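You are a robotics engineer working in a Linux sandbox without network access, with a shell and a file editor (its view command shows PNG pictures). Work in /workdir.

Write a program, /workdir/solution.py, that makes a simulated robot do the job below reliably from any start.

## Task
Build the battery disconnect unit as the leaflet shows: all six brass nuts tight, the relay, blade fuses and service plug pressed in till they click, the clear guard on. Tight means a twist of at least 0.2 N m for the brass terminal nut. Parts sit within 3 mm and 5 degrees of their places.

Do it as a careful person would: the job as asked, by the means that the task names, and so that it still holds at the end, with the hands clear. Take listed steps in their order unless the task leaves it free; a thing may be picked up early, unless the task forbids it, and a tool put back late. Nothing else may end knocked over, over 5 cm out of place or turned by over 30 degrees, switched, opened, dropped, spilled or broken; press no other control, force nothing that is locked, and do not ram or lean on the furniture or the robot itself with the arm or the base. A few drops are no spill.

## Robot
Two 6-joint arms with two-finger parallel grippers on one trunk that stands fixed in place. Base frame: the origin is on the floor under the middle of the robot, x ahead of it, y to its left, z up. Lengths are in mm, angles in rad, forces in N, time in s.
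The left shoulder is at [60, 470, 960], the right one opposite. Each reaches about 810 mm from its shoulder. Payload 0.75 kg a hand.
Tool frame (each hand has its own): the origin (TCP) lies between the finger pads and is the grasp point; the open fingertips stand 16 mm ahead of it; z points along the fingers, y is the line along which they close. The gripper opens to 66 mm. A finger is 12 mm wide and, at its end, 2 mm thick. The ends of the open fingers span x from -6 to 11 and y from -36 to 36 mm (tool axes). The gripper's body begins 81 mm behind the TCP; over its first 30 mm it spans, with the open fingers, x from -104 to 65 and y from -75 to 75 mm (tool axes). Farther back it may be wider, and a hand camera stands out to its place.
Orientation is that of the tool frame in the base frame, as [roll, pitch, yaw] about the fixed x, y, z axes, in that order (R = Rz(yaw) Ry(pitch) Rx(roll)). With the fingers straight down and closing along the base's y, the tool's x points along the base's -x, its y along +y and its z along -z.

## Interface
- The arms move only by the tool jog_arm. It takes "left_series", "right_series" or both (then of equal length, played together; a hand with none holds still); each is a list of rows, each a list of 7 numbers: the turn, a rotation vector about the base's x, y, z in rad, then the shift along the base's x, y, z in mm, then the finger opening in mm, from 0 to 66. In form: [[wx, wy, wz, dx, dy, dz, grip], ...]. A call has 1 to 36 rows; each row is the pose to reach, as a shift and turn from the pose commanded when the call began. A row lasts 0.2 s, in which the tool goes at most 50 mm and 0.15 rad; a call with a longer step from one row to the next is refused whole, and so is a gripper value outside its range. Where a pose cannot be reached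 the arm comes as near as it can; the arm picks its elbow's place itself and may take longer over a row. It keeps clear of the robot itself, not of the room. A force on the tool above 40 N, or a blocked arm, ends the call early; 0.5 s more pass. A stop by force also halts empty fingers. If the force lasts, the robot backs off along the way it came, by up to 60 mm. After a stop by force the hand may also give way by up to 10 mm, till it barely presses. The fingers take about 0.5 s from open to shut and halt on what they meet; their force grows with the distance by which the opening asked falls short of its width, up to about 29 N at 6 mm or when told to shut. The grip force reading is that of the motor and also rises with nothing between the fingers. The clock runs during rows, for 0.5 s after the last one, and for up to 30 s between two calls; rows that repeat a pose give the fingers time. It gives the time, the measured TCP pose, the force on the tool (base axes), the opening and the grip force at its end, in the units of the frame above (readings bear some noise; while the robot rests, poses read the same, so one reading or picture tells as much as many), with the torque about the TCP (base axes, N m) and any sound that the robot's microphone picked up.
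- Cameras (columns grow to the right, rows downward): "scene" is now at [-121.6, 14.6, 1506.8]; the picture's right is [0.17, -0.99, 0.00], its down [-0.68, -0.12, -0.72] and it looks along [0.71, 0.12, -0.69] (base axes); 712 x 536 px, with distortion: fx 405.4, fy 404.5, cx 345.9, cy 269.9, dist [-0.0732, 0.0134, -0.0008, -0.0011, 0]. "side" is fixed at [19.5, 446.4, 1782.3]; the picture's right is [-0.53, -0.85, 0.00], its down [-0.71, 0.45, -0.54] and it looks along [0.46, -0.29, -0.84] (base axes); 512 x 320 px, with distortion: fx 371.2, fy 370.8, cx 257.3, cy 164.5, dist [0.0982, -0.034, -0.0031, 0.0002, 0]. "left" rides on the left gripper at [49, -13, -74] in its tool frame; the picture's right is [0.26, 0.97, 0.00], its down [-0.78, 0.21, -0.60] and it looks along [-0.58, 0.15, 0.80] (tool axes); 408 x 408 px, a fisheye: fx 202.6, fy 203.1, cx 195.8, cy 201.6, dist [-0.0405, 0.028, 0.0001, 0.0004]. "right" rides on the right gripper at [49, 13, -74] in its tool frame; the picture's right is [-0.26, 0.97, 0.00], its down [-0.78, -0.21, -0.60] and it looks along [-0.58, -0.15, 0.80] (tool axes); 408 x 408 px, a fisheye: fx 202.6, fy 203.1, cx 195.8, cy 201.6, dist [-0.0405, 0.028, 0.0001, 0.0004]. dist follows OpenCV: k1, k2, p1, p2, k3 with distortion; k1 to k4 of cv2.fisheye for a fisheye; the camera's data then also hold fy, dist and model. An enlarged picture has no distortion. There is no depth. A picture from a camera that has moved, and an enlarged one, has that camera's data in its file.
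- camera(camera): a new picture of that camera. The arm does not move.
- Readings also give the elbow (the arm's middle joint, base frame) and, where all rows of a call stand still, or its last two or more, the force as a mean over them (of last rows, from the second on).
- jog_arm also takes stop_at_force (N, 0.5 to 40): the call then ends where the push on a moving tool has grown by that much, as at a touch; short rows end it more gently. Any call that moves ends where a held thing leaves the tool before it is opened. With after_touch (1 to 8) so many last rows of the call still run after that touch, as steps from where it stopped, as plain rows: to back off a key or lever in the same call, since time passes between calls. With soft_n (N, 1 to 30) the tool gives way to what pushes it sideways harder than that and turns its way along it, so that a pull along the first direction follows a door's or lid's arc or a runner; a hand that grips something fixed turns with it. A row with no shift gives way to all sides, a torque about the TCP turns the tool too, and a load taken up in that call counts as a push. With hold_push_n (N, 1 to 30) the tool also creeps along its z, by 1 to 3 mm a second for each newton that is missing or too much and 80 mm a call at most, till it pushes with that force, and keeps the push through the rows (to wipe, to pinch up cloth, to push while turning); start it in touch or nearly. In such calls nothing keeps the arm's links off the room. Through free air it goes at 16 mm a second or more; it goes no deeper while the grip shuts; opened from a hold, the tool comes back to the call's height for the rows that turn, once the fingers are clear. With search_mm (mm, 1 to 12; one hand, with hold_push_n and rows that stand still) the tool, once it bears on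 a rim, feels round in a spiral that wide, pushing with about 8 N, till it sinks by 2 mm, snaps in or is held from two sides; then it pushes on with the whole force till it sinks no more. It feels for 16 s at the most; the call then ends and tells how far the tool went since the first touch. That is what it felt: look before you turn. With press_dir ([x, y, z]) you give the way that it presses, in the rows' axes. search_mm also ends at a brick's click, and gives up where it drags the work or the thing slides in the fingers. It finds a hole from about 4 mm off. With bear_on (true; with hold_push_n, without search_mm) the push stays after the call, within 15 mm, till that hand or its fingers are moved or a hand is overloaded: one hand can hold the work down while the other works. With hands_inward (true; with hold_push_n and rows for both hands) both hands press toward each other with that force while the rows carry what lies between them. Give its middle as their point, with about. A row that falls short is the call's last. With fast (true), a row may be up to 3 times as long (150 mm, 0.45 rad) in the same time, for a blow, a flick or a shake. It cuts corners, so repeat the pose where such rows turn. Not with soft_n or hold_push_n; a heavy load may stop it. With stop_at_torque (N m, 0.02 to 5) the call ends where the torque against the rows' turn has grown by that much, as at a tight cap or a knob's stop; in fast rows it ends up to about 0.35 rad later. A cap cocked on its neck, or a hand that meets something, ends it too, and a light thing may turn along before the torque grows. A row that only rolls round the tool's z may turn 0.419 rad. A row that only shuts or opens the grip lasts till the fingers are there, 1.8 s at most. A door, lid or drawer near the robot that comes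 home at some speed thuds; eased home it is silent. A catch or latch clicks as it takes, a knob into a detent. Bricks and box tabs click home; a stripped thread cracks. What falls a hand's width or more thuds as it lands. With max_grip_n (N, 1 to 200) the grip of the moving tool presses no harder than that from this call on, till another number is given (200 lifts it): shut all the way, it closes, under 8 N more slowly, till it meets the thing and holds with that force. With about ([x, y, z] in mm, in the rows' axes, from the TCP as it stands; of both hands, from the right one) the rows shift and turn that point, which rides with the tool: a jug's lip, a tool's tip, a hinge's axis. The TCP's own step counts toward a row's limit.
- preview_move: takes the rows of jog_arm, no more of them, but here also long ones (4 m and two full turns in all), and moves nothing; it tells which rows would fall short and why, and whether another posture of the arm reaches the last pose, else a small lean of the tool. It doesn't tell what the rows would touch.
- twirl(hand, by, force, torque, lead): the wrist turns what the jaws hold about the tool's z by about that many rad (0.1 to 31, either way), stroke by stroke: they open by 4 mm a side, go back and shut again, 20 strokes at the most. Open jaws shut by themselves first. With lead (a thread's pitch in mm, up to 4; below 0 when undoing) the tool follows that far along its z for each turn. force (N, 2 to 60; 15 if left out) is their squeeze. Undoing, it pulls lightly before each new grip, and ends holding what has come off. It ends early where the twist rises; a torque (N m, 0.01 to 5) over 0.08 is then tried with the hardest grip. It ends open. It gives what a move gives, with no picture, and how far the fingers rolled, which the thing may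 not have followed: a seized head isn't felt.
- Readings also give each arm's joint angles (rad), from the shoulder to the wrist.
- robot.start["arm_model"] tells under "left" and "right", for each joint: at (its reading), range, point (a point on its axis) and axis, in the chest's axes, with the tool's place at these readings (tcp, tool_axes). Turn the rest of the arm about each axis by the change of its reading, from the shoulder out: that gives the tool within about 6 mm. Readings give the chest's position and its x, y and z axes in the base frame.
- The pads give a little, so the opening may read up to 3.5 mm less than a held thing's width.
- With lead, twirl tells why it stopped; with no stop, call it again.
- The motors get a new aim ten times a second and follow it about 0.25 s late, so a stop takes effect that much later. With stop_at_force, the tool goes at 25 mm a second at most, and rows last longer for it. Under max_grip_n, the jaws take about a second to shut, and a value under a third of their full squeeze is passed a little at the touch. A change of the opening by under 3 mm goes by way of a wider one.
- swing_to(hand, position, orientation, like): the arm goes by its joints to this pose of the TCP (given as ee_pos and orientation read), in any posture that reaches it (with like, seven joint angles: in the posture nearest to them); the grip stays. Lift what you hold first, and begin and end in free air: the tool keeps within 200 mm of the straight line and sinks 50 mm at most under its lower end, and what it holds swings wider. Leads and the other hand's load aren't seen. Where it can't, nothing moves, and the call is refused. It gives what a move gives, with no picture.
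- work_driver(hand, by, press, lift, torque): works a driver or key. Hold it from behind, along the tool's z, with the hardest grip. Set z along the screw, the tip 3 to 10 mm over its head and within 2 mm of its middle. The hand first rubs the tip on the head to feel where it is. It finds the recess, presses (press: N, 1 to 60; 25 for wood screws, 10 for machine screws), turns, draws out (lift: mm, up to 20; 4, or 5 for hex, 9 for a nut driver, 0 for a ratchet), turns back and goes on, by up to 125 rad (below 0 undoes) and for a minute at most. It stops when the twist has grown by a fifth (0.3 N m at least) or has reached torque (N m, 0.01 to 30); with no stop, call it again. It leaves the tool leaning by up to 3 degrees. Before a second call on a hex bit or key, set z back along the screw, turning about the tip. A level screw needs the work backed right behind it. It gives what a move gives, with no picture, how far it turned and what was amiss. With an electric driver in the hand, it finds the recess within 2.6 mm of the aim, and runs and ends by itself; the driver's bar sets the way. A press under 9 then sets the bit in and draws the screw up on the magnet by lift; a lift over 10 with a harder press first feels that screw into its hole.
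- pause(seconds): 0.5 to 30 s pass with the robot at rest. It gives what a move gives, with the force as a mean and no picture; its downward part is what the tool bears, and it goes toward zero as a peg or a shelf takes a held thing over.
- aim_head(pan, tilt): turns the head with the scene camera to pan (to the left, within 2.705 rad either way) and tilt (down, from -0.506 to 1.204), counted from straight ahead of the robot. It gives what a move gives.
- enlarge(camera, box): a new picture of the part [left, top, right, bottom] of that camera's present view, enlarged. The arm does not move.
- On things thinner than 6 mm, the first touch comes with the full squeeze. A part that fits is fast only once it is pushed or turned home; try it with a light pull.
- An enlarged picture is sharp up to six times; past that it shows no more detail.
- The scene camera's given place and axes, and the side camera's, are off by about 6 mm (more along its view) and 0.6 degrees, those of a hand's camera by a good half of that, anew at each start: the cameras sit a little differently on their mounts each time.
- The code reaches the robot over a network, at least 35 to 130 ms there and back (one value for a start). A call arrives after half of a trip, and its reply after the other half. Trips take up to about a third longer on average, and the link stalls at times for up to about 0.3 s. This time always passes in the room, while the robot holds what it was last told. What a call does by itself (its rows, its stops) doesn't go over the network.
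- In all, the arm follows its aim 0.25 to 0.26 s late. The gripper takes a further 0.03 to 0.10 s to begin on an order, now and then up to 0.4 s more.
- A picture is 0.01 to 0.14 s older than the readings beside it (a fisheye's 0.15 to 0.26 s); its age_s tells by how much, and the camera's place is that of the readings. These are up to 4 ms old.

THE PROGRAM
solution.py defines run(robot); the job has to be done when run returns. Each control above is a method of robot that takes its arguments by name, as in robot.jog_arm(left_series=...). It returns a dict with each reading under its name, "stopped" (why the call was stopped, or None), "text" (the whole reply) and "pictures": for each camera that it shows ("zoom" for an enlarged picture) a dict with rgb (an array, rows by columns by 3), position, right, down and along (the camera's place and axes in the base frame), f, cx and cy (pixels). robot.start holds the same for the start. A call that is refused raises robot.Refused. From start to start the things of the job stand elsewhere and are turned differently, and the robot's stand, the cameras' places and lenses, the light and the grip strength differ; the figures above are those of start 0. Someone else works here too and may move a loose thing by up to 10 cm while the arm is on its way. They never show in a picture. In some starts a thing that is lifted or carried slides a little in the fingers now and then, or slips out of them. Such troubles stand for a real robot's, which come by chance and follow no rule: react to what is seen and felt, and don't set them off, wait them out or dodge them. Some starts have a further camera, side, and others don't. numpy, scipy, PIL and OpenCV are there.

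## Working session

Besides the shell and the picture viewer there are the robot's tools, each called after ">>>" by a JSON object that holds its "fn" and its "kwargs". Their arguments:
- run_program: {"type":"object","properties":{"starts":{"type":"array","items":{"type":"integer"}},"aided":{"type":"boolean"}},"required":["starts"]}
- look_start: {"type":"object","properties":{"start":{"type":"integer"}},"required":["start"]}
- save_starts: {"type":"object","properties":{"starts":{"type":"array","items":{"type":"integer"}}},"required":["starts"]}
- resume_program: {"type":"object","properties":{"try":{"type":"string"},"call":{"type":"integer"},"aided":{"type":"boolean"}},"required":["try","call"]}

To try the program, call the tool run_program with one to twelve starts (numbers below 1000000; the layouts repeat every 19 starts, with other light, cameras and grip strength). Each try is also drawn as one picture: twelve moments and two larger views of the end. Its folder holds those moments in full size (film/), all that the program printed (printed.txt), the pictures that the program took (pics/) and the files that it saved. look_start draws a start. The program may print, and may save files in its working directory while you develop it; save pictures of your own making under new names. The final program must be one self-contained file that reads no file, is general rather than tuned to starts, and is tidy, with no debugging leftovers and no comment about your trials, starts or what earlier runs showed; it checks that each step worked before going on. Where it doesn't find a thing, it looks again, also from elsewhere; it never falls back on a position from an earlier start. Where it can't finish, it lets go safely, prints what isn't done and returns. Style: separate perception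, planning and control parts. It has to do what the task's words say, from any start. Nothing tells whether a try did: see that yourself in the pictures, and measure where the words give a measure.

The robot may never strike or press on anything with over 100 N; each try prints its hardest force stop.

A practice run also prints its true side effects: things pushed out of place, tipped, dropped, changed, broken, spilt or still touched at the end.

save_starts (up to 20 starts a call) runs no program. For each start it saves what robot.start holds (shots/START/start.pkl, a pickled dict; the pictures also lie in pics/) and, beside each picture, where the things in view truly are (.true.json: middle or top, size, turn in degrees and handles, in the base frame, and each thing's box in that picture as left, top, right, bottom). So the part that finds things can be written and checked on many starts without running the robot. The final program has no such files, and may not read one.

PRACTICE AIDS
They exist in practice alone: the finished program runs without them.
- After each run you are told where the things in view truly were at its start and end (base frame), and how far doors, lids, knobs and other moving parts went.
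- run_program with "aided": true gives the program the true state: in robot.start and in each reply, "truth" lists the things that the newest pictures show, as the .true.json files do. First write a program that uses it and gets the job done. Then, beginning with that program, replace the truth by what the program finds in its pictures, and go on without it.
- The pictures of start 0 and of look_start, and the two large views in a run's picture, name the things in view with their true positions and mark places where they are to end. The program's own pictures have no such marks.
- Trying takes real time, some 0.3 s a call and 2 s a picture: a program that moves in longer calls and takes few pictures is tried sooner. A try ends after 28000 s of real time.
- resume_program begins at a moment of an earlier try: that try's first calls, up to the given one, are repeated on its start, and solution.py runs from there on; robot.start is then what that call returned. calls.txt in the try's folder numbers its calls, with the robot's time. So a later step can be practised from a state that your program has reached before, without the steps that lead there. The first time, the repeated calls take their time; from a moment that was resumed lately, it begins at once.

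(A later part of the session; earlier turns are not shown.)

```bash
cd /workdir; cat dev/kin.py dev/hx.py dev/viz.py dev/pmodels.py dev/bundle.py; cat dev/params.json
```

```text
import numpy as np
from scipy.spatial.transform import Rotation as Rot
def Rx(a): c,s=np.cos(a),np.sin(a); return np.array([[1,0,0],[0,c,-s],[0,s,c]])
def Ry(a): c,s=np.cos(a),np.sin(a); return np.array([[c,0,s],[0,1,0],[-s,0,c]])
def Rz(a): c,s=np.cos(a),np.sin(a); return np.array([[c,-s,0],[s,c,0],[0,0,1]])
def TT(R=None,p=None):
    T=np.eye(4)
    if R is not None: T[:3,:3]=R
    if p is not None: T[:3,3]=p
    return T
SG={'left':-1,'right':1}
def chain(h,q):
    s=SG[h]
    p0=np.array([60,-470*s,960.])
    R0=Rz(s*q[0]); R1=R0@Ry(q[1]); p2=p0+R1@[60,0,300]; R2=R1@Ry(q[2]); R3=R2@Rz(s*q[3]); p4=p2+R2@[0,0,300]
    R4=R3@Ry(q[4]); R5=R4@Rz(s*q[5]); p=p4+R4@[0,0,200]
    ax=[s*R0[:,2],R0[:,1],R1[:,1],s*R2[:,2],R3[:,1],s*R4[:,2]]
    pt=[p0,p0,p2,p2,p4,p4]
    return TT(R5,p),np.array(ax),np.array(pt)
def fk(h,q): return chain(h,q)[0]
def jac(h,q):
    T,ax,pt=chain(h,q)
    return np.vstack([np.cross(ax,T[:3,3]-pt).T,ax.T])
def ik_near(h,T,q):
    q=np.array(q,float)
    for _ in range(30):
        C=fk(h,q); e=np.r_[T[:3,3]-C[:3,3],Rot.from_matrix(T[:3,:3]@C[:3,:3].T).as_rotvec()]
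        q+=np.linalg.solve(jac(h,q),e)
        if np.abs(e).max()<1e-7: break
    return q
def q6(r,h): return np.delete(np.array(r[h+'_joint angles'],float),2)
def pose(r,h): return TT(Rot.from_euler('xyz',r[h+'_orientation']).as_matrix(),r[h+'_ee_pos'])
LIM=np.array([[-3.05,3.05],[-1.81,1.2217],[0.035,3.1],[-3.05,3.05],[-1.83,2.199],[-3.054,3.054]])
def ik(h,T,margin=0.04):
    s=SG[h]; W=T[:3,3]-200*T[:3,2]-[60,-470*s,960]
    a=np.arctan2(W[1],W[0]); r=np.hypot(W[0],W[1]); L1=np.hypot(60,300); L2=300; d=np.hypot(r,W[2])
    if d>L1+L2-0.5: return None
    e=np.pi-np.arccos((L1**2+L2**2-d*d)/(2*L1*L2)); b=np.arccos((L1**2+d*d-L2**2)/(2*L1*d)); o=np.arctan2(60,300)
    q1=np.arctan2(r,W[2])-b-o; q2=e+o
    M=(Rz(a)@Ry(q1+q2)).T@T[:3,:3]
    q=np.array([s*a,q1,q2,s*np.arctan2(M[1,2],M[0,2]),np.arccos(np.clip(M[2,2],-1,1)),s*np.arctan2(M[2,1],-M[2,0])])
    if (q<LIM[:,0]+margin).any() or (q>LIM[:,1]-margin).any(): return None
    return q
def toolR(tilt,az,yaw):
    """tool pointing down with yaw, then tilted so that the fingers point toward azimuth az"""
    return Rot.from_rotvec(tilt*np.array([np.sin(az),-np.cos(az),0])).as_matrix()@Rz(yaw)@Ry(np.pi)
"""dev harness for experiments"""
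import pickle, time, sys
import numpy as np
from kin import *
class H:
    def __init__(s, robot):
        s.robot=robot; s.log=[]; s.r=robot.start
        s.C={h:pose(s.r,h) for h in ('left','right')}
        s.g={h:66. for h in s.C}
        s.log.append(('start',{},robot.start,None))
    def call(s,name,tag=None,**k):
        r=getattr(s.robot,name)(**k)
        if 'clock' in r: s.r=r
        s.log.append((name,k,r,tag))
        return r
    def rows(s,h,T,g=None,step=40,n=None):
        d=T[:3,3]-s.C[h][:3,3]; w=Rot.from_matrix(T[:3,:3]@s.C[h][:3,:3].T).as_rotvec()
        n=n or int(max(1,np.ceil(np.linalg.norm(d)/step),np.ceil(np.linalg.norm(w)/0.12)))
        g=s.g[h] if g is None else g
        s.C[h]=T.copy(); s.g[h]=g
        return [[float(v) for v in np.r_[w*(i+1)/n,d*(i+1)/n,g]] for i in range(n)]
    def go(s,h,T,g=None,step=40,n=None,tag=None,**k):
        return s.call('jog_arm',tag=tag,**{h+'_series':s.rows(h,T,g,step,n)},**k)
    def park(s):
        R=Ry(np.pi)
        s.call('jog_arm',left_series=s.rows('left',TT(R,[270,610,1020]),n=18),right_series=s.rows('right',TT(R,[270,-610,1020]),n=18))
    def save(s): pickle.dump(s.log,open('log.pkl','wb'))
def goq(s,h,q1,g=None,rest=2,tag=None):
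    C=s.C[h]; q0=ik_near(h,C,q6(s.r,h)); n=1
    while True:
        Ts=[fk(h,q0+(q1-q0)*i/n) for i in range(n+1)]
        if all(np.linalg.norm(a[:3,3]-b[:3,3])<42 and Rot.from_matrix(a[:3,:3]@b[:3,:3].T).magnitude()<0.14 for a,b in zip(Ts,Ts[1:])): break
        n+=1
    Ts=Ts[1:]+[Ts[-1]]*rest; g=s.g[h] if g is None else g; s.g[h]=g
    for k in range(0,len(Ts),18):
        C=s.C[h]
        rows=[[float(v) for v in np.r_[Rot.from_matrix(T[:3,:3]@C[:3,:3].T).as_rotvec(),T[:3,3]-C[:3,3],g]] for T in Ts[k:k+18]]
        s.C[h]=Ts[k:k+18][-1]
        r=s.call('jog_arm',tag=(tag,h,s.C[h].copy()),**{h+'_series':rows})
        if r['stopped']: print('STOPPED',r['stopped'])
    return r
H.goq=goq
def fish(p,P):
    Q=np.atleast_2d(P)-p['position']; x,y,z=Q@p['right'],Q@p['down'],Q@p['along']; r=np.hypot(x,y); a=np.arctan2(r,z)
    return np.c_[x/r*a*p['f']+p['cx'],y/r*a*p['f']+p['cy']]
def camof(h,T):
    s=SG[h]; R=T[:3,:3]
    return dict(position=T[:3,3]+R@[49,13*s,-74],right=R@[-0.26*s,0.966,0],down=R@[-0.78,-0.21*s,-0.6],along=R@[-0.58,-0.15*s,0.8],f=202.6,cx=196,cy=202)
def things(r):
    t=r['truth']; return t['things'] if isinstance(t,dict) else t
def scene_tiles(h):
    p=h.call('camera',camera='scene')['pictures']['scene']
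    P=np.array([[x,y,z] for x in (270,830) for y in (-600,640) for z in (740,800)])-p['position']
    u=P@p['right']/(P@p['along'])*p['f']*0.97+p['cx']; v=P@p['down']/(P@p['along'])*p['f']*0.97+p['cy']
    u0,u1,v0,v1=max(0,u.min()),min(712,u.max()),v.min()-8,v.max()
    nu=int(np.ceil((u1-u0-116)/106))+1; nv=int(np.ceil((v1-v0-87)/78))+1
    for b in np.linspace(v0,v1-87,nv):
        for a in np.linspace(u0,u1-116,nu):
            h.call('enlarge',tag='tile',camera='scene',box=[int(a),int(b),int(a)+116,int(b)+87])
import sys; sys.path.insert(0,'/workdir/src')
from c_fitting import *
def overlay(pic,bodies,scene,size=450,box_=None,gamma=0.75,pad=1.15,most=1500):
    E=[Edges(pic,b,scene,1,most) for b in bodies]; E=[e for e in E if e.count]
    if box_ is None:
        if E:
            px=np.vstack([e.pixels for e in E]); c=(px.min(0)+px.max(0))/2; h=(px.max(0)-px.min(0)).max()/2*pad+4
        else: c=pic.project(bodies[0].middle()); h=80
    elif box_=='all': c=pic.size/2; h=pic.size.max()/2
    else: c=np.array(box_[:2],float); h=box_[2]
    s=size/(2*h); o=c-h
    im=cv2.warpAffine(pic.rgb,np.array([[s,0,-o[0]*s],[0,s,-o[1]*s]]),(size,size),flags=cv2.INTER_CUBIC)
    im=(255*(im/255.)**gamma).astype(np.uint8)
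    for e in E:
        miss,fit=e.match(e.moved(),2.0)
        for p,f in zip((e.pixels-o)*s,fit):
            cv2.circle(im,(int(p[0]*16),int(p[1]*16)),12,(0,255,0) if f>0.25 else (255,0,255),-1,cv2.LINE_AA,4)
    return im
def label(im,t):
    for i,l in enumerate(t.split('\n')): cv2.putText(im,l,(3,14+14*i),0,0.45,(0,0,0),3); cv2.putText(im,l,(3,14+14*i),0,0.45,(255,255,0),1)
    return im
def sheet(ims,cols,out='/workdir/tmp/a.png'):
    ims=list(ims)
    while len(ims)%cols: ims.append(np.zeros_like(ims[0]))
    cv2.imwrite(out,np.vstack([np.hstack(ims[i:i+cols]) for i in range(0,len(ims),cols)])[...,::-1])
"""parametric models for measuring"""
import sys; sys.path.insert(0,'/workdir/src')
from a_geometry import *
import json,os
P0=dict(
 chassis=dict(hx=135,hy=110,z0=0,ax=135,ay=110,floor=12,alu=8,rimz=22,rimy=-36,rimw=6,px=95,y0=0,y1=70,ptop=55,bar=3,stud=20,studd=8,pd=26,pw=20,z1=21,z2=30,z3=42,z4=48,wd=18,
   gx0=104,gx1=120,gy=35,gw=14,gz=48,rx=-26,ry=-74,rs=30,rz=27,rsw=7,rsl=19.5,fx=41,fp=26,fw=14,fl=32,fz=28,fsw=4.4,fsl=23,
   ox=109,ow=29,ol=52,oz=32,osw=11,osl=37,pin0=-123,pin1=-63,pind=3.5,pinz=24,cy=-98,cw=14,cl=10),
 contactor=dict(d=40,dt=42,zc=38,z0=43,th=3,L=119,w=20,hx=47.5,hd=9.5,H=50),
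 sensor=dict(L=119,w=20,th=3,zb=0,bl=38,bw=30,bh=22,hx=47.5,hd=9.5,ml=16,mw=10,r=2),
 mainfuse=dict(L=119,w=20,th=3,hx=47.5,hd=9.5,d=25,dc=26,l0=6,l1=19,l2=28),
 nut=dict(d=27,zb=5,H=16,db=17,hd=8),
 resistor=dict(L=72,w=18,th=2,bl=46,bw=14,bh=17,hx=30,hd=5),
 relay=dict(s=28,zb=11,H=37,m=18,r=2,t=6,b0=1.5,b1=9),
 blade=dict(t=8,w=28,zb=12,zc=30,H=34,ct=9,cw=29,bt=3,b0=2.5,b1=11),
 plug=dict(t=24,w=52,zb=16,zs=36,H=56,ht=14,hw=44,bt=9,b0=3,b1=18,r=2.5,ml=26,m0=41,m1=48),
 barrier=dict(L=224,t=3,H=64),
 guard=dict(L=254,W=134,H=78,hl=70,hw=14,hz=94,r=2.5,e=2.5,e2=2.5),
 bench=dict(lx0=-140,lx1=200,ly0=165,ly1=445,rx0=-140,rx1=200,ry0=-445,ry1=-165,edge=-200),
)
def chassis(p):
    g=type('P',(),p); F=g.floor
    S=[box((-g.ax,g.ax),(-g.ay,g.ay),(g.z0,g.alu),'steel'),box((-g.hx,g.hx),(-g.hy,g.hy),(g.alu,F),'black',1.5)]
    S+=[box((-g.hx,g.hx),(g.rimy,g.rimy+g.rimw),(F-3,g.rimz),'black',1.5),box((-g.hx,g.hx),(g.hy-g.rimw,g.hy),(F-3,g.rimz),'black',1.5)]
    S+=[box(sorted((s*g.hx,s*(g.hx-g.rimw))),(g.rimy,g.hy),(F-3,g.rimz),'black',1.5) for s in (-1,1)]
    for y,m in ((g.y0,'white'),(g.y1,'red')):
        for i in (-1,0,1):
            x=i*g.px; e=g.bar*(i<0); top=g.ptop+e
            S+=[drum(x,y,(F,g.z1),g.pd,m),drum(x,y,(g.z1,g.z2),g.pd,m,g.pw),drum(x,y,(g.z2,g.z3+e),g.pw,m),drum(x,y,(g.z3+e,g.z4+e),g.pw,m,g.pd),drum(x,y,(g.z4+e,top),g.pd,m),
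                disc(x,y,top,g.wd,'brass'),drum(x,y,(top,g.ptop+g.stud-g.bar*(i>0)),g.studd,'steel',sides=16)]
    for s in (-1,1): S.append(box(sorted((s*g.gx0,s*g.gx1)),span(g.gy,g.gw),(F,g.gz),'slate'))
    S+=[box(span(g.rx,g.rs),span(g.ry,g.rs),(F,g.rz),'slate'),patch(span(g.rx,g.rsw),span(g.ry,g.rsl),g.rz,'hole')]
    for i,m in zip((-1,0,1),('yellow','green','blue')):
        x=g.fx+i*g.fp
        S+=[box(span(x,g.fw),span(g.ry,g.fl),(F,g.fz),'slate'),patch(span(x,g.fsw),span(g.ry,g.fsl),g.fz,'hole'),patch(span(x,g.cw),span(g.cy,g.cl),F,m)]
    S+=[box(span(g.ox,g.ow),span(g.ry,g.ol),(F,g.oz),'orange'),patch(span(g.ox,g.osw),span(g.ry,g.osl),g.oz,'hole')]
    S+=[drum(x,g.ry,(F,g.pinz),g.pind,'steel',sides=8) for x in (g.pin0,g.pin1)]
    return S
def bar(g,z0,m):
    return [box(span(0,g.L),span(0,g.w),(z0,z0+g.th),m)]+[disc(s*g.hx,0,z,g.hd,'hole',f) for s in (-1,1) for z,f in ((z0+g.th,1),(z0,-1))]
def contactor(p):
    g=type('P',(),p)
    return [drum(0,0,(0,g.zc),g.d,'black'),drum(0,0,(g.zc,g.H),g.dt,'cream')]+bar(g,g.z0,'copper')
def sensor(p):
    g=type('P',(),p)
    return [box(span(0,g.bl),span(0,g.bw),span(0,g.bh),'blue',g.r),patch(span(0,g.ml),span(0,g.mw),g.bh/2,'black')]+bar(g,g.zb-g.th/2,'copper')
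def mainfuse(p):
    g=type('P',(),p)
    S=[drum(0,0,z,d,m).moved(rot_y(np.pi/2)) for z,d,m in (((-g.l2,-g.l1),g.dc,'steel'),((-g.l1,-g.l0),g.d,'white'),((-g.l0,g.l0),g.d+0.2,'red'),((g.l0,g.l1),g.d,'white'),((g.l1,g.l2),g.dc,'steel'))]
    return S+bar(g,-g.th/2,'steel')
def nut(p):
    g=type('P',(),p)
    return [drum(0,0,(g.zb,g.H),g.d,'brass',sides=12),drum(0,0,(0,g.zb),g.db,'steel'),disc(0,0,g.H,g.hd,'hole'),disc(0,0,0,g.hd,'hole',-1)]
def resistor(p):
    g=type('P',(),p)
    return [box(span(0,g.bl),span(0,g.bw),(g.th,g.bh),'brass')]+bar(g,0,'brass')
def relay(p):
    g=type('P',(),p)
    return [box(span(0,g.s),span(0,g.s),(g.zb,g.H),'white',g.r),patch(span(0,g.m),span(0,g.m),g.H,'black')]+[box(span(0,g.t),sorted((s*g.b0,s*g.b1)),(0,g.zb),'steel') for s in (-1,1)]
def blade(p,m='yellow'):
    g=type('P',(),p)
    return [box(span(0,g.t),span(0,g.w),(g.zb,g.zc),m),box(span(0,g.ct),span(0,g.cw),(g.zc,g.H),m)]+[box(span(0,g.bt),sorted((s*g.b0,s*g.b1)),(0,g.zb),'steel') for s in (-1,1)]
def plug(p):
    g=type('P',(),p)
    S=[box(span(0,g.t),span(0,g.w),(g.zb,g.zs),'orange',g.r),box(span(0,g.ht),span(0,g.hw),(g.zs-3,g.H),'orange',g.r)]+[box(span(0,g.bt),sorted((s*g.b0,s*g.b1)),(0,g.zb),'copper') for s in (-1,1)]
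    return S+[Piece([(s*g.ht/2,y,z) for y,z in ((-g.ml/2,g.m0),(g.ml/2,g.m0),(g.ml/2,g.m1),(-g.ml/2,g.m1))],'black',face=(s,0,0)) for s in (-1,1)]
def barrier(p):
    g=type('P',(),p)
    return [box(span(0,g.L),span(0,g.t),(0,g.H),'cream')]
def guard(p):
    g=type('P',(),p)
    S=[box(span(0,g.hl),span(0,g.hw),(g.H-2,g.hz),'orange',g.r)]
    for z in ((0,g.e2),(g.H-g.e2,g.H)):
        for s in (-1,1):
            S+=[box(span(0,g.L),sorted((s*g.W/2,s*(g.W/2-g.e))),z,'orange'),box(sorted((s*g.L/2,s*(g.L/2-g.e))),span(0,g.W),z,'orange')]
    return S
def bench(p):
    g=type('P',(),p)
    return [box((g.lx0,g.lx1),(g.ly0,g.ly1),(0,8),'mat'),box((g.rx0,g.rx1),(g.ry0,g.ry1),(0,8),'mat')]
PF='/workdir/dev/params.json'
def load():
    P={k:dict(v) for k,v in P0.items()}
    if os.path.exists(PF):
        for k,v in json.load(open(PF)).items(): P[k].update({a:b for a,b in v.items() if a in P[k]})
    return P
def pieces(name,P):
    if name in ('yellow','green','blue'): return blade(P['blade'],name)
    return globals()[name](P[name])
"""dimension fitting: groups of (pairs, free frames, scene)"""
import sys; sys.path[:0]=['/workdir/dev','/workdir/src']
from viz import *; import pmodels as pm, json
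def verts(name,P): return np.vstack([p.points for p in pm.pieces(name,P)])
def refine(name,P,fits,bodies,keys=None,steps=(2,),widths=(6,3,2),sig=3.0,pname=None):
    """fits: list of Fit, each with own free frames. bodies: those whose shape is 'name'."""
    pname=pname or name
    keys=keys or list(P[pname])
    for st in steps:
        V=verts(name,P); D=[]
        for k in keys:
            Q={a:dict(b) for a,b in P.items()}; Q[pname][k]+=0.01; D.append((verts(name,Q)-V)/0.01)
        D=np.array(D); n=len(keys); data=[]
        for f in fits:
            f.run((st,)); rows=[]
            for e in f.edges:
                J=f._jacobian(e); Jp=np.zeros((e.count,n))
                if e.body in bodies:
                    ends=e.body.shape.edge_ends[e.edge]; s=e.share[None,:,None]
                    dl=D[:,ends[:,0]]*(1-s)+D[:,ends[:,1]]*s
                    Jp=np.einsum('knj,nj->nk',dl,e.gradients()[1]@e.body.pose[:3,:3])
                rows.append((e,J,Jp,e.moved()))
            data.append([f,rows,np.zeros(len(f.prior)),f._strain()])
        dp=np.zeros(n)
        for w in np.repeat(widths,3):
            Hs=np.eye(n)/sig**2; bs=-dp/sig**2; keep=[]
            for f,rows,x,strain in data:
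                m=len(x); H=np.zeros((m+n,m+n)); b=np.zeros(m+n); H[:m,:m]=f.prior; b[:m]=f.prior@(strain-x)
                for e,J,Jp,mv in rows:
                    A=np.c_[J,Jp]; miss,fit=e.match(mv+A@np.r_[x,dp],w); ww=f.SHARE*e.worth*fit/(e.noise*max(1,w/3))**2
                    H+=(A*ww[:,None]).T@A; b+=A.T@(ww*miss)
                Hi=np.linalg.inv(H[:m,:m]); Hs+=H[m:,m:]-H[m:,:m]@Hi@H[:m,m:]; bs+=b[m:]-H[m:,:m]@Hi@b[:m]; keep.append((Hi,H[:m,m:],b[:m]))
            d=np.linalg.solve(Hs,bs); dp+=d
            for it,(Hi,B,b) in zip(data,keep): it[2]+=Hi@(b-B@d)
        for f,rows,x,strain in data: f._move(x)
        for k,d in zip(keys,dp): P[pname][k]=round(float(P[pname][k]+d),2)
        sh=Shape(pm.pieces(name,P))
        for b in bodies: b.shape=sh
    return dict(zip(keys,np.sqrt(np.diag(np.linalg.inv(Hs))))),dp
def save(P,name):
    import os
    A=json.load(open(pm.PF)) if os.path.exists(pm.PF) else {}
    A[name]=P[name]; json.dump(A,open(pm.PF,'w'))
def finger_mask(width,grow=3):
    S=[]
    for s in (-1,1):
        w=width/2
        pts=[(x,s*(w+y),z) for x,y,z in [(-8,-grow,19),(8,-grow,19),(-8,5,19),(8,5,19),(-28,-grow,-35),(30,-grow,-35),(-28,32,-35),(30,32,-35),(-28,-grow,-85),(30,-grow,-85),(-28,32,-85),(30,32,-85)]]
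        S.append(Piece(pts,'finger',edges=False))
    S.append(box((-30,30),(-80,80),(-110,-76),'finger',edges=False))
    return Shape(S)
{"chassis": {"hx": 133.8, "hy": 108.82, "z0": -3.83, "ax": 128.26, "ay": 104.71, "floor": 16, "alu": 10.96, "rimz": 25.81, "rimy": -37, "rimw": 5, "px": 95, "y0": -0.07, "y1": 72.1, "ptop": 59.16, "bar": 3.1, "stud": 16.04, "studd": 6.81, "pd": 24.29, "pw": 19.53, "z1": 25.86, "z2": 31.34, "z3": 45.46, "z4": 52, "wd": 17.71, "gx0": 104.42, "gx1": 119.78, "gy": 36.04, "gw": 13.38, "gz": 41.62, "rx": -26.01, "ry": -75.01, "rs": 29.52, "rz": 31.43, "rsw": 7.21, "rsl": 19.09, "fx": 39.99, "fp": 26.0, "fw": 13.68, "fl": 32.54, "fz": 31.46, "fsw": 4.11, "fsl": 23.19, "ox": 107.98, "ow": 27.86, "ol": 51.93, "oz": 35.49, "osw": 11.0, "osl": 37.02, "pin0": -122.26, "pin1": -62.1, "pind": 2.54, "pinz": 26.4, "cy": -98.97, "cw": 14.15, "cl": 10.07}}
```

```bash
cd /workdir; ls start0/pics tmp shots/11 shots/11/pics runs/006_start11; cat solution.py; cat tmp/stitch.py; cat tmp/t3.py; cat tmp/t4.py; cat runs/007_start11/printed.txt | head -80
```

```text
runs/006_start11:
calls.txt
film
film.png
log.pkl
pics
printed.txt
solution.py

shots/11:
pics
start.pkl

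shots/11/pics:
000_left.json
000_left.png
000_left.true.json
000_right.json
000_right.png
000_right.true.json
000_scene.json
000_scene.png
000_scene.true.json
000_side.json
000_side.png
000_side.true.json

start0/pics:
000_left.json
000_left.png
000_right.json
000_right.png
000_scene.json
000_scene.png
000_side.json
000_side.png

tmp:
a.png
a.py
all_truth.txt
b.png
cal.pkl
crop.py
m0.png
m1.png
m2.png
m3.png
m4.png
rect.py
st0.png
st0_s.png
st10.png
st10_s.png
st4.png
st4_s.png
st8.png
st8_s.png
stitch.py
t1.py
t2.py
t3.py
t4.py
t5.py
import sys; sys.path.insert(0,'/workdir/dev')
from hx import *
def run(robot):
    h=H(robot); hand='left'
    np.set_printoptions(precision=1,suppress=True,linewidth=200)
    def show(t):
        q=q6(h.r,hand); qc=ik_near(hand,h.C[hand],q)
        print(t,h.r['clock'],'qc-q',1000*(qc-q),'pos',h.C[hand][:3,3]-pose(h.r,hand)[:3,3],h.r[hand+'_ft_force'])
    q=ik(hand,TT(toolR(0.2,-0.7,0),[480,150,900]))
    h.goq(hand,q,rest=0); show('move')
    for t in (0.5,0.5,1,2,4): h.call('pause',seconds=t); show('pause')
    for d in ([0,0,30],[0,0,-30],[-30,0,0],[30,0,0],[0,30,0],[0,-30,0]):
        T=h.C[hand].copy(); T[:3,3]+=d; h.go(hand,T,n=3); show(d)
        for n in (1,3,8): h.go(hand,T,n=n); show('   still')
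    # dither: decaying wiggle of all joints about the aim
    for amp in (0.03,0.02,0.015):
      for d in ([0,0,30],[0,0,-30],[-30,0,0],[30,0,0]):
        T=h.C[hand].copy(); T[:3,3]+=d; C=h.C[hand]; q=ik(hand,T); rows=[]
        for k in range(8):
            S=fk(hand,q+amp*(1-k/7)*(-1)**k*np.array([0.2,0.6,-1,0.5,0.6,0.5]))
            rows.append([float(v) for v in np.r_[Rot.from_matrix(S[:3,:3]@C[:3,:3].T).as_rotvec(),S[:3,3]-C[:3,3],66]])
        rows=[[0,0,0]+d+[66]]+rows
        h.call('jog_arm',left_series=rows); h.C[hand]=T; show(('dither',amp,d))
    # single joint steps
    for j in range(6):
        for st in (30,-4,-4,-4,-4,-4,-4,-4):
            q=ik(hand,h.C[hand]); q[j]+=st/1000; h.go(hand,fk(hand,q),n=1); show(('joint',j,st))
import sys,pickle,cv2,numpy as np
def stitch(log):
    zs=[r['pictures']['zoom'] for n,k,r,t in log if n=='enlarge' and k['camera']=='scene']
    f=np.median([z['f'] for z in zs])
    ex=[(-z['cx']/z['f']*f,-z['cy']/z['f']*f,(z['rgb'].shape[1]-z['cx'])/z['f']*f,(z['rgb'].shape[0]-z['cy'])/z['f']*f) for z in zs]
    x0,y0=min(e[0] for e in ex),min(e[1] for e in ex); x1,y1=max(e[2] for e in ex),max(e[3] for e in ex)
    W=np.zeros((int(y1-y0),int(x1-x0),3),np.uint8)
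    for z in zs:
        s=f/z['f']; M=np.array([[s,0,-z['cx']*s-x0],[0,s,-z['cy']*s-y0]])
        cv2.warpAffine(z['rgb'],M,W.shape[1::-1],dst=W,flags=cv2.INTER_CUBIC,borderMode=cv2.BORDER_TRANSPARENT)
    return dict(zs[0],rgb=W,f=f,cx=-x0,cy=-y0)
if __name__=='__main__':
    for s in sys.argv[1:]:
        log=pickle.load(open(f'runs/005_start{s}/log.pkl','rb'))
        z=stitch(log); print(s,z['rgb'].shape,z['f'],[ (r['pictures']['zoom']['f'],r['pictures']['zoom']['rgb'].shape) for n,k,r,t in log if n=='enlarge'][:4], z['position'])
        cv2.imwrite(f'tmp/st{s}.png',z['rgb'][...,::-1])
        cv2.imwrite(f'tmp/st{s}_s.png',cv2.resize(z['rgb'][...,::-1],None,fx=.5,fy=.5,interpolation=cv2.INTER_AREA))
import sys,time,pickle; sys.path[:0]=['/workdir/dev','/workdir/tmp']
from bundle import *; import kin; from hx import things
np.set_printoptions(precision=2,suppress=True,linewidth=200)
P=pm.load(); P['chassis'].update(gz=42,stud=18) if P['chassis']['gz']==48 else None
sh=Shape(pm.pieces('chassis',P)); fm=finger_mask(66)
fits=[];bodies=[];meta=[]
for s in (11,13):
    log=pickle.load(open(f'runs/006_start{s}/log.pkl','rb'))
    c=[t for t in things(log[0][2]) if 'chassis' in t['name']][0]
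    b=Body(sh,make_pose(rot_z(c['yaw']*DEG),c['centre'][:2]+[740])); bodies.append(b)
    for i,(n,k,r,t) in enumerate(log):
        if n=='camera' and isinstance(t,tuple) and t[0]=='cal':
            h=t[1]; tool=kin.pose(t[2],h); hand=Body(fm,tool).expect(7,0.05)
            sa=r['pictures'][h]; sb=log[i+1][2]['pictures']['zoom']
            mount=inverse(tool)@Picture.stated_pose(sa)
            pa=Picture(sa,hand,mount); pb=Picture(sb,hand,inverse(tool)@Picture.stated_pose(sb))
            Fit([(pa,b)],[hand],[b,hand],most=500).run((2,1),search=True)
            f=Fit([(pa,b),(pb,b)],[hand],[b,hand],most=800).run((2,1))
            fits.append(f); meta.append((s,h,t[2],log[i-1][3][2],pa,pb,hand,b))
            print(s,h,'%.2f %.2f'%(f.quality(picture=pa)[0],f.quality(picture=pb)[0]),difference(hand.pose,tool)*[1,1,1,57.3,57.3,57.3]) if 0 else 0
    del log
from rect import load
for s in (0,4,8,10):
    z,log=load(s); pic=Picture(z); c=[t for t in things(log[0][2]) if 'chassis' in t['name']][0]
    b=Body(sh,make_pose(rot_z(c['yaw']*DEG),c['centre'][:2]+[740])).expect(8,[.01,.01,.02]); bodies.append(b)
    fits.append(Fit([(pic,b)],[b],[b],most=3000).run((4,2,1),search=True))
for it in range(4):
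    q=np.array([f.quality()[0] for f in fits]); good=[f for f,x in zip(fits,q) if x>0.6*np.median(q)]
    sg,dp=refine('chassis',P,good,bodies,keys=[k for k in P['chassis'] if k not in ('floor','rimw','px','rimy','z4')],widths=(6,4,3) if it<1 else (5,3,2),steps=(2,) if it<1 else (1,))
    print(it,len(good),np.median(q),np.abs(dp).max())
print(P['chassis']); save(P,'chassis')
sheet([overlay(m[5],[m[7]],[m[7],m[6]],520,box_='all') for m in meta[3::18]],3)

out=[]
for (s,h,r,C,pa,pb,hand,b),f in zip(meta,fits):
    T0=hand.pose.copy(); Fit([(pa,b)],[hand],[b,hand],most=800).run((1,1)); Ta=hand.pose.copy(); Fit([(pb,b)],[hand],[b,hand],most=800).run((1,1)); Tb=hand.pose.copy()
    out.append((s,h,{k:v for k,v in r.items() if k!='pictures'},C,T0,pa.mount,Ta,Tb))
pickle.dump(out,open('tmp/cal.pkl','wb'))
d=np.array([difference(inverse(o[7]@o[5])@o[6]@o[5],np.eye(4)) for o in out])*[1,1,1,57.3,57.3,57.3]; print('fisheye vs zoom',np.median(d,0),d.std(0))
import sys,pickle; sys.path[:0]=['/workdir/dev','/workdir/src']
from a_geometry import *; import kin
np.set_printoptions(precision=2,suppress=True,linewidth=200)
out=pickle.load(open('tmp/cal.pkl','rb'))
def grav(h,q):
    T,ax,pt=kin.chain(h,q)
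    ms=[(0.8,(pt[1]+pt[2])/2,1),(0.6,(pt[2]*0.4+pt[4]*0.6),2),(0.7,T[:3,3]-110*T[:3,2]-15*T[:3,0],5)]
    return np.array([sum(ax[i]@np.cross(p-pt[i],[0,0,-9.81*m])/1000 for m,p,j in ms if j>=i) for i in range(6)])
for g in range(4):
    D=out[26*g:26*g+26]; h=D[0][1]; print('==',D[0][0],h)
    rows=[]
    for s,h,r,C,T,M,Ta,Tb in D:
        P=kin.pose(r,h); q=kin.q6(r,h); J=kin.jac(h,q); e=difference(T,P); R=P[:3,:3]; tau=grav(h,q)
        qc=kin.ik_near(h,C,q)
        Z=np.zeros((3,3)); Jp=J*np.r_[1,1,1,0,0,0][:,None]; Jr=J*np.r_[0,0,0,1,1,1][:,None]
        F=dict(joint=J,jp=Jp,jr=Jr,mountp=np.r_[R,Z],mountr=np.r_[np.array([np.cross(R[:,i],-R@M[:3,3]) for i in range(3)]).T,R],basep=np.r_[np.eye(3),Z],baser=np.r_[Z,np.eye(3)],
               flex=(J*tau)[:,1:5],flexp=(Jp*tau)[:,1:5],flexr=(Jr*tau)[:,1:5],gain=J*q,gainp=Jp*q,gainr=Jr*q,back=J*np.sign(qc-q),sg=(J*np.tanh(tau/0.05))[:,3:],
               sin=np.c_[J*np.sin(q),J*np.cos(q)],lin=np.r_[np.kron(np.eye(3),P[:3,3]),np.zeros((3,9))],linr=np.r_[np.zeros((3,9)),np.kron(np.eye(3),P[:3,3])])
        rows.append((e,F))
    W=np.r_[1,1,1,300,300,300]
    for names in (['joint','mountp','mountr'],['joint','mountp','mountr','basep','baser'],['joint','mountp','mountr','basep','flex'],['jp','jr','mountp','mountr','basep'],['joint','mountp','mountr','basep','baser','flex'],['joint','mountp','mountr','basep','baser','flex','sg'],['joint','mountp','mountr','basep','baser','flex','back'],['joint','mountp','mountr','basep','baser','flex','gain'],['joint','mountp','mountr','basep','baser','flex','sin'],['jp','jr','mountp','mountr','basep','flexp','flexr'],['jp','jr','mountp','mountr','basep','flexp','flexr','lin','linr','baser']):
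        A=np.vstack([np.hstack([F[n] for n in names])*W[:,None] for e,F in rows]); b=np.concatenate([e*W for e,F in rows])
        x=np.linalg.lstsq(A,b,rcond=1e-7)[0]; res=(b-A@x).reshape(-1,6)/W
        k=np.sqrt(len(b)/(len(b)-np.linalg.matrix_rank(A)))
        print('  ',A.shape[1],res.std(0)*[1,1,1,57.3,57.3,57.3]*k,' '.join(names))
move 1.6 qc-q [  3.1  20.4 -24.    7.1  -2.5   3.2] pos [ 3.5 -6.2 -3.6] [-13.2, 9.6, -0.1]
pause 2.7 qc-q [  1.1  18.4 -22.    7.1  -1.5   1.2] pos [ 3.3 -4.8 -3.2] [-13.1, 9.6, 1.3]
pause 3.8 qc-q [  1.1  17.4 -20.    7.1  -1.5   1.2] pos [ 3.1 -4.6 -3.3] [-11.8, 9.6, 0.5]
pause 5.4 qc-q [  1.1  17.4 -18.    7.1  -1.5   1.2] pos [ 2.9 -4.3 -3.4] [-9.4, 8.7, 0.6]
pause 8.0 qc-q [  1.1  17.4 -18.    7.1   0.5   1.2] pos [ 2.6 -4.  -3.3] [-8.8, 7.8, 0.8]
pause 12.6 qc-q [ -0.9  15.4 -17.    7.1   0.5   1.2] pos [ 2.3 -3.5 -3.2] [-5.2, 5.4, 2.0]
[0, 0, 30] 13.8 qc-q [ -0.9 -13.8 -15.5   6.6   6.2   2.3] pos [ 2.4 -3.1 11.6] [-4.0, 3.5, -6.6]
   still 14.6 qc-q [ -0.9 -13.8 -13.5   6.6   4.2   2.3] pos [ 2.3 -3.  11.1] [-4.3, 3.7, -5.5]
   still 15.8 qc-q [ -0.9 -13.8 -11.5   6.6   4.2   2.3] pos [ 2.1 -3.  10.5] [-3.4, 3.2, -6.4]
   still 18.0 qc-q [ -0.9 -11.8 -11.5   6.6   4.2   2.3] pos [ 1.8 -2.8 10. ] [-2.7, 2.7, -4.4]
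[0, 0, -30] 19.2 qc-q [-0.9 11.4 -1.   7.1 -2.5  0.2] pos [-0.3 -1.2 -6.3] [1.4, -0.5, 6.4]
   still 19.9 qc-q [-0.9 11.4 -3.   7.1  0.5  0.2] pos [-0.2 -1.1 -5.4] [1.3, -0.8, 6.5]
   still 21.1 qc-q [-0.9 10.4 -4.   7.1  0.5  0.2] pos [-0.  -1.2 -5. ] [0.6, 0.0, 5.3]
   still 23.4 qc-q [-0.9 10.4 -4.   7.1  0.5  0.2] pos [ 0.4 -1.3 -4.3] [0.7, 0.9, 4.6]
[-30, 0, 0] 24.5 qc-q [  0.  -31.9   2.3   5.3  -3.8  -1.5] pos [ 1.4 -2.2 14.6] [17.2, -12.4, -3.1]
   still 25.3 qc-q [  0.  -30.9   0.3   5.3  -1.8  -1.5] pos [ 1.8 -2.2 14.7] [15.9, -12.2, -2.1]
   still 26.5 qc-q [ -2.  -30.9   0.3   5.3  -1.8  -1.5] pos [ 1.9 -2.3 14.7] [15.2, -11.5, -2.2]
   still 28.7 qc-q [ -2.  -28.9  -1.7   5.3  -1.8  -1.5] pos [ 2.1 -2.3 14.3] [14.6, -10.7, -3.0]
[30, 0, 0] 29.9 qc-q [ -5.9  11.4 -17.    9.1   7.5  -6.8] pos [ 2.8 -0.9 -1.7] [-15.3, 10.3, -1.2]
   still 30.7 qc-q [ -3.9  11.4 -15.    9.1   7.5  -5.8] pos [ 2.4 -0.9 -1.8] [-13.9, 9.6, -1.3]
   still 31.9 qc-q [ -3.9  10.4 -13.    9.1   7.5  -5.8] pos [ 2.4 -1.2 -1.7] [-12.0, 9.0, 0.7]
   still 34.1 qc-q [ -3.9  10.4 -13.    9.1   5.5  -5.8] pos [ 2.1 -1.1 -1.7] [-10.9, 7.2, 0.5]
[0, 30, 0] 35.3 qc-q [ -5.8 -32.3   0.7   8.2  -1.6  -7.4] pos [ 3.5 -0.5 15.8] [17.2, -12.2, -3.1]
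   still 36.1 qc-q [ -5.8 -30.3  -4.3   8.2  -0.6  -6.4] pos [ 3.6 -1.  15.8] [15.9, -11.8, -3.2]
   still 37.3 qc-q [ -3.8 -28.3  -4.3   8.2  -0.6  -6.4] pos [ 3.6 -1.1 15.6] [15.8, -11.4, -3.4]
   still 39.5 qc-q [ -3.8 -28.3  -6.3   7.2  -0.6  -6.4] pos [ 3.7 -1.3 15.3] [13.0, -10.3, -2.9]
[0, -30, 0] 40.7 qc-q [ -0.9  11.4 -18.    5.1   7.5   0.2] pos [ 1.9 -2.2 -1.7] [-14.2, 11.3, -1.4]
   still 41.5 qc-q [ -0.9  11.4 -17.    5.1   7.5   0.2] pos [ 1.7 -2.  -1.9] [-13.4, 11.3, -1.6]
   still 42.7 qc-q [ -0.9  11.4 -15.    5.1   7.5   0.2] pos [ 1.6 -1.8 -2. ] [-12.9, 11.0, -0.4]
   still 44.9 qc-q [ -0.9  10.4 -13.    5.1   7.5   0.2] pos [ 1.5 -1.7 -1.9] [-10.6, 9.2, -0.5]
('dither', 0.03, [0, 0, 30]) 47.3 qc-q [ -0.9 -17.8 -11.5   4.6   9.2  -2.7] pos [ 1.6 -2.  12.7] [1.0, -1.5, -4.1]
('dither', 0.03, [0, 0, -30]) 49.7 qc-q [ -3.9   3.4 -13.    7.1   4.5  -5.8] pos [ 3.1 -1.6  2.3] [-12.5, 7.8, -2.9]
('dither', 0.03, [-30, 0, 0]) 52.1 qc-q [ -2.  -21.9  -9.7   5.3   3.2  -3.5] pos [ 3.2 -2.8 13.6] [-1.7, 2.1, -7.1]
('dither', 0.03, [30, 0, 0]) 54.5 qc-q [ -1.9   6.4 -11.    5.1   5.5  -3.8] pos [ 1.6 -1.2 -0.3] [-8.0, 6.7, -0.1]
('dither', 0.02, [0, 0, 30]) 56.9 qc-q [ -1.9 -22.8  -9.5   4.6   7.2   1.3] pos [ 1.9 -1.5 14.1] [5.8, -4.2, -3.4]
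('dither', 0.02, [0, 0, -30]) 59.3 qc-q [ -0.9   4.4 -10.    5.1   9.5  -3.8] pos [ 0.6 -1.2 -0.4] [2.3, -2.1, 1.9]
('dither', 0.02, [-30, 0, 0]) 61.7 qc-q [ -2.  -23.9 -11.7   5.3   5.2  -3.5] pos [ 3.7 -2.8 14.9] [2.2, -2.5, -6.3]
('dither', 0.02, [30, 0, 0]) 64.1 qc-q [ -1.9   8.4 -11.    5.1   9.5  -1.8] pos [ 1.8 -0.5 -1.4] [3.8, -2.9, 3.7]
('dither', 0.015, [0, 0, 30]) 66.5 qc-q [ -1.9 -18.8 -11.5   4.6   7.2  -0.7] pos [ 2.3 -1.7 13.8] [4.5, -3.1, -3.5]
('dither', 0.015, [0, 0, -30]) 68.9 qc-q [-1.9  6.4 -4.   5.1  2.5 -5.8] pos [ 1.2 -0.2 -2.2] [-1.3, 0.3, 3.0]
('dither', 0.015, [-30, 0, 0]) 71.3 qc-q [ -2.  -23.9  -9.7   5.3   3.2  -1.5] pos [ 3.2 -3.2 14.3] [0.4, -1.2, -7.3]
('dither', 0.015, [30, 0, 0]) 73.7 qc-q [ -1.9   8.4 -11.    3.1   9.5  -3.8] pos [ 1.5 -0.6 -0.9] [-5.2, 4.2, 1.0]
('joint', 0, 30) 74.5 qc-q [  0.1   6.4 -11.    3.1   7.5  -5.8] pos [ 0.9 -1.8 -0.5] [-5.5, 5.0, 0.6]
('joint', 0, -4) 75.3 qc-q [ -3.9   6.4 -11.    5.1   7.5  -5.8] pos [ 2.2 -0.1 -0.5] [-4.5, 1.9, 0.6]
('joint', 0, -4) 76.1 qc-q [ -4.9   6.4 -11.    5.1   7.5  -1.8] pos [ 2.1 -0.2 -0.4] [-7.1, 5.7, -0.5]
('joint', 0, -4) 76.9 qc-q [ -2.9   6.4 -11.    3.1   9.5   0.2] pos [ 1.8 -0.1 -0.4] [2.0, -2.3, 4.0]
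('joint', 0, -4) 77.7 qc-q [ -3.9   6.4 -15.    3.1   9.5   0.2] pos [ 2.4 -0.6  0.2] [6.3, -6.1, 3.6]
('joint', 0, -4) 78.5 qc-q [ -2.9   6.4 -15.    2.1  11.5   1.2] pos [ 2.4 -0.7  0.4] [-1.1, 0.6, 1.7]
('joint', 0, -4) 79.2 qc-q [ -0.9   6.4 -15.    0.1  11.5   1.2] pos [ 2.4 -0.7  0.6] [-1.1, -0.2, 1.1]
('joint', 0, -4) 80.2 qc-q [ -4.9   6.4 -15.    9.1  11.5  -5.8] pos [ 2.5 -0.5  0.6] [0.7, -2.2, 2.6]
('joint', 1, 30) 81.0 qc-q [ -3.9  13.4 -15.    7.1   9.5  -3.8] pos [ 2.2 -0.7 -3.6] [-7.7, 6.4, 2.6]
('joint', 1, -4) 82.0 qc-q [ -3.9   9.4 -15.    7.1   7.5  -3.8] pos [ 2.9 -1.2 -1.3] [-8.6, 4.3, 1.8]
('joint', 1, -4) 82.8 qc-q [ -1.9   5.4 -15.    5.1   9.5  -1.8] pos [ 2.5 -1.4  0.8] [-5.6, 4.1, -1.0]
('joint', 1, -4) 83.6 qc-q [ -1.9   1.4 -15.    7.1   7.5  -1.8] pos [ 2.6 -1.9  3.1] [-0.9, 0.4, 1.6]
('joint', 1, -4) 84.4 qc-q [ -1.9  -2.6 -15.    7.1   7.5  -1.8] pos [ 2.7 -2.2  5.2] [-3.6, 2.5, -1.6]
('joint', 1, -4) 85.2 qc-q [ -1.9  -6.6 -15.    7.1   7.5  -1.8] pos [ 3.  -2.3  7.2] [-1.3, 1.0, -1.8]
('joint', 1, -4) 86.1 qc-q [ -1.9 -10.6  -8.    7.1   0.5  -1.8] pos [ 2.6 -1.8  7.3] [-8.3, 6.2, -3.3]
('joint', 1, -4) 86.9 qc-q [ -1.9 -14.6 -10.    7.1   9.5  -1.8] pos [ 2.2 -1.5  9.9] [12.7, -9.7, 0.6]
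('joint', 2, 30) 87.7 qc-q [ -1.9 -14.6  -8.    3.1   9.5   0.2] pos [ 1.9 -0.5  8.8] [10.9, -9.2, -1.5]
('joint', 2, -4) 88.5 qc-q [ -1.9 -14.6 -13.    3.1   5.5   0.2] pos [ 3.7 -2.2 10.7] [-4.7, 3.1, -5.4]
('joint', 2, -4) 89.3 qc-q [ -1.9 -14.6 -17.    3.1   5.5   0.2] pos [ 4.5 -2.9 11.8] [-2.1, 0.7, -4.6]
('joint', 2, -4) 90.2 qc-q [ -1.9 -12.6 -16.    3.1   4.5   0.2] pos [ 4.6 -2.7 11.4] [-4.2, 4.1, -4.2]
('joint', 2, -4) 91.1 qc-q [ -1.9 -12.6 -15.    3.1   2.5   0.2] pos [ 4.5 -2.8 10.9] [-4.3, 3.8, -4.1]
('joint', 2, -4) 91.9 qc-q [ -1.9 -12.6 -14.    3.1   2.5   0.2] pos [ 4.3 -2.4 10.6] [-4.5, 2.9, -3.7]
('joint', 2, -4) 92.7 qc-q [ -1.9 -12.6 -12.    3.1   0.5   0.2] pos [ 4.2 -2.4 10.1] [-4.1, 3.9, -4.5]
('joint', 2, -4) 93.5 qc-q [ -1.9 -12.6 -16.    3.1   2.5   0.2] pos [ 4.7 -2.9 11.1] [-5.4, 3.6, -3.2]
('joint', 3, 30) 94.3 qc-q [ -1.9 -12.6 -16.   11.1   9.5  -1.8] pos [ 3.1 -3.  10.8] [-1.4, 1.0, -3.2]
('joint', 3, -4) 95.1 qc-q [ -1.9 -12.6 -16.    5.1   9.5  -1.8] pos [ 3.5 -2.3 10.6] [2.4, -2.6, -2.0]
('joint', 3, -4) 95.9 qc-q [ -1.9 -12.6 -15.    4.1   5.5  -1.8] pos [ 3.2 -2.1  9.9] [-6.3, 4.2, -4.9]
('joint', 3, -4) 96.7 qc-q [ -1.9 -12.6 -13.    0.1   5.5  -1.8] pos [ 3.5 -1.5  9.7] [-3.5, 2.5, -4.0]
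('joint', 3, -4) 97.5 qc-q [ -1.9 -10.6 -13.    0.1   5.5  -1.8] pos [ 3.5 -1.3  9.4] [-2.6, 0.6, -3.5]
('joint', 3, -4) 98.3 qc-q [ -1.9 -10.6 -13.   -1.9   5.5  -1.8] pos [ 3.7 -1.2  9.2] [-2.0, 0.8, -4.3]
('joint', 3, -4) 99.1 qc-q [ -1.9 -10.6 -13.   -0.9   5.5  -1.8] pos [ 3.6 -1.1  9.1] [0.0, -0.1, -1.6]
('joint', 3, -4) 99.9 qc-q [ -1.9 -10.6 -13.   -2.9   5.5  -1.8] pos [ 3.7 -0.9  9. ] [5.8, -5.6, -0.3]
('joint', 4, 30) 100.7 qc-q [ -1.9 -10.6 -13.    0.1  11.5  -1.8] pos [ 2.5 -0.7  8.7] [-0.2, -0.6, -4.7]
('joint', 4, -4) 101.6 qc-q [  0.1 -10.6 -11.    0.1   0.5  -1.8] pos [ 3.6 -2.   8.3] [-6.7, 4.7, -3.7]
('joint', 4, -4) 102.4 qc-q [  0.1 -10.6 -11.    4.1   3.5  -1.8] pos [ 2.8 -2.2  8.4] [6.6, -5.0, -0.6]
('joint', 4, -4) 103.2 qc-q [  0.1 -10.6 -11.    4.1   6.5  -1.8] pos [ 2.1 -1.8  7.9] [10.4, -7.9, 0.6]
('joint', 4, -4) 104.0 qc-q [  0.1 -10.6 -11.    4.1   4.5  -1.8] pos [ 2.6 -2.2  8.1] [4.9, -4.7, -0.6]
('joint', 4, -4) 104.8 qc-q [  0.1 -10.6 -11.    4.1   7.5  -1.8] pos [ 2.2 -1.9  8.1] [10.6, -7.7, 0.5]
```

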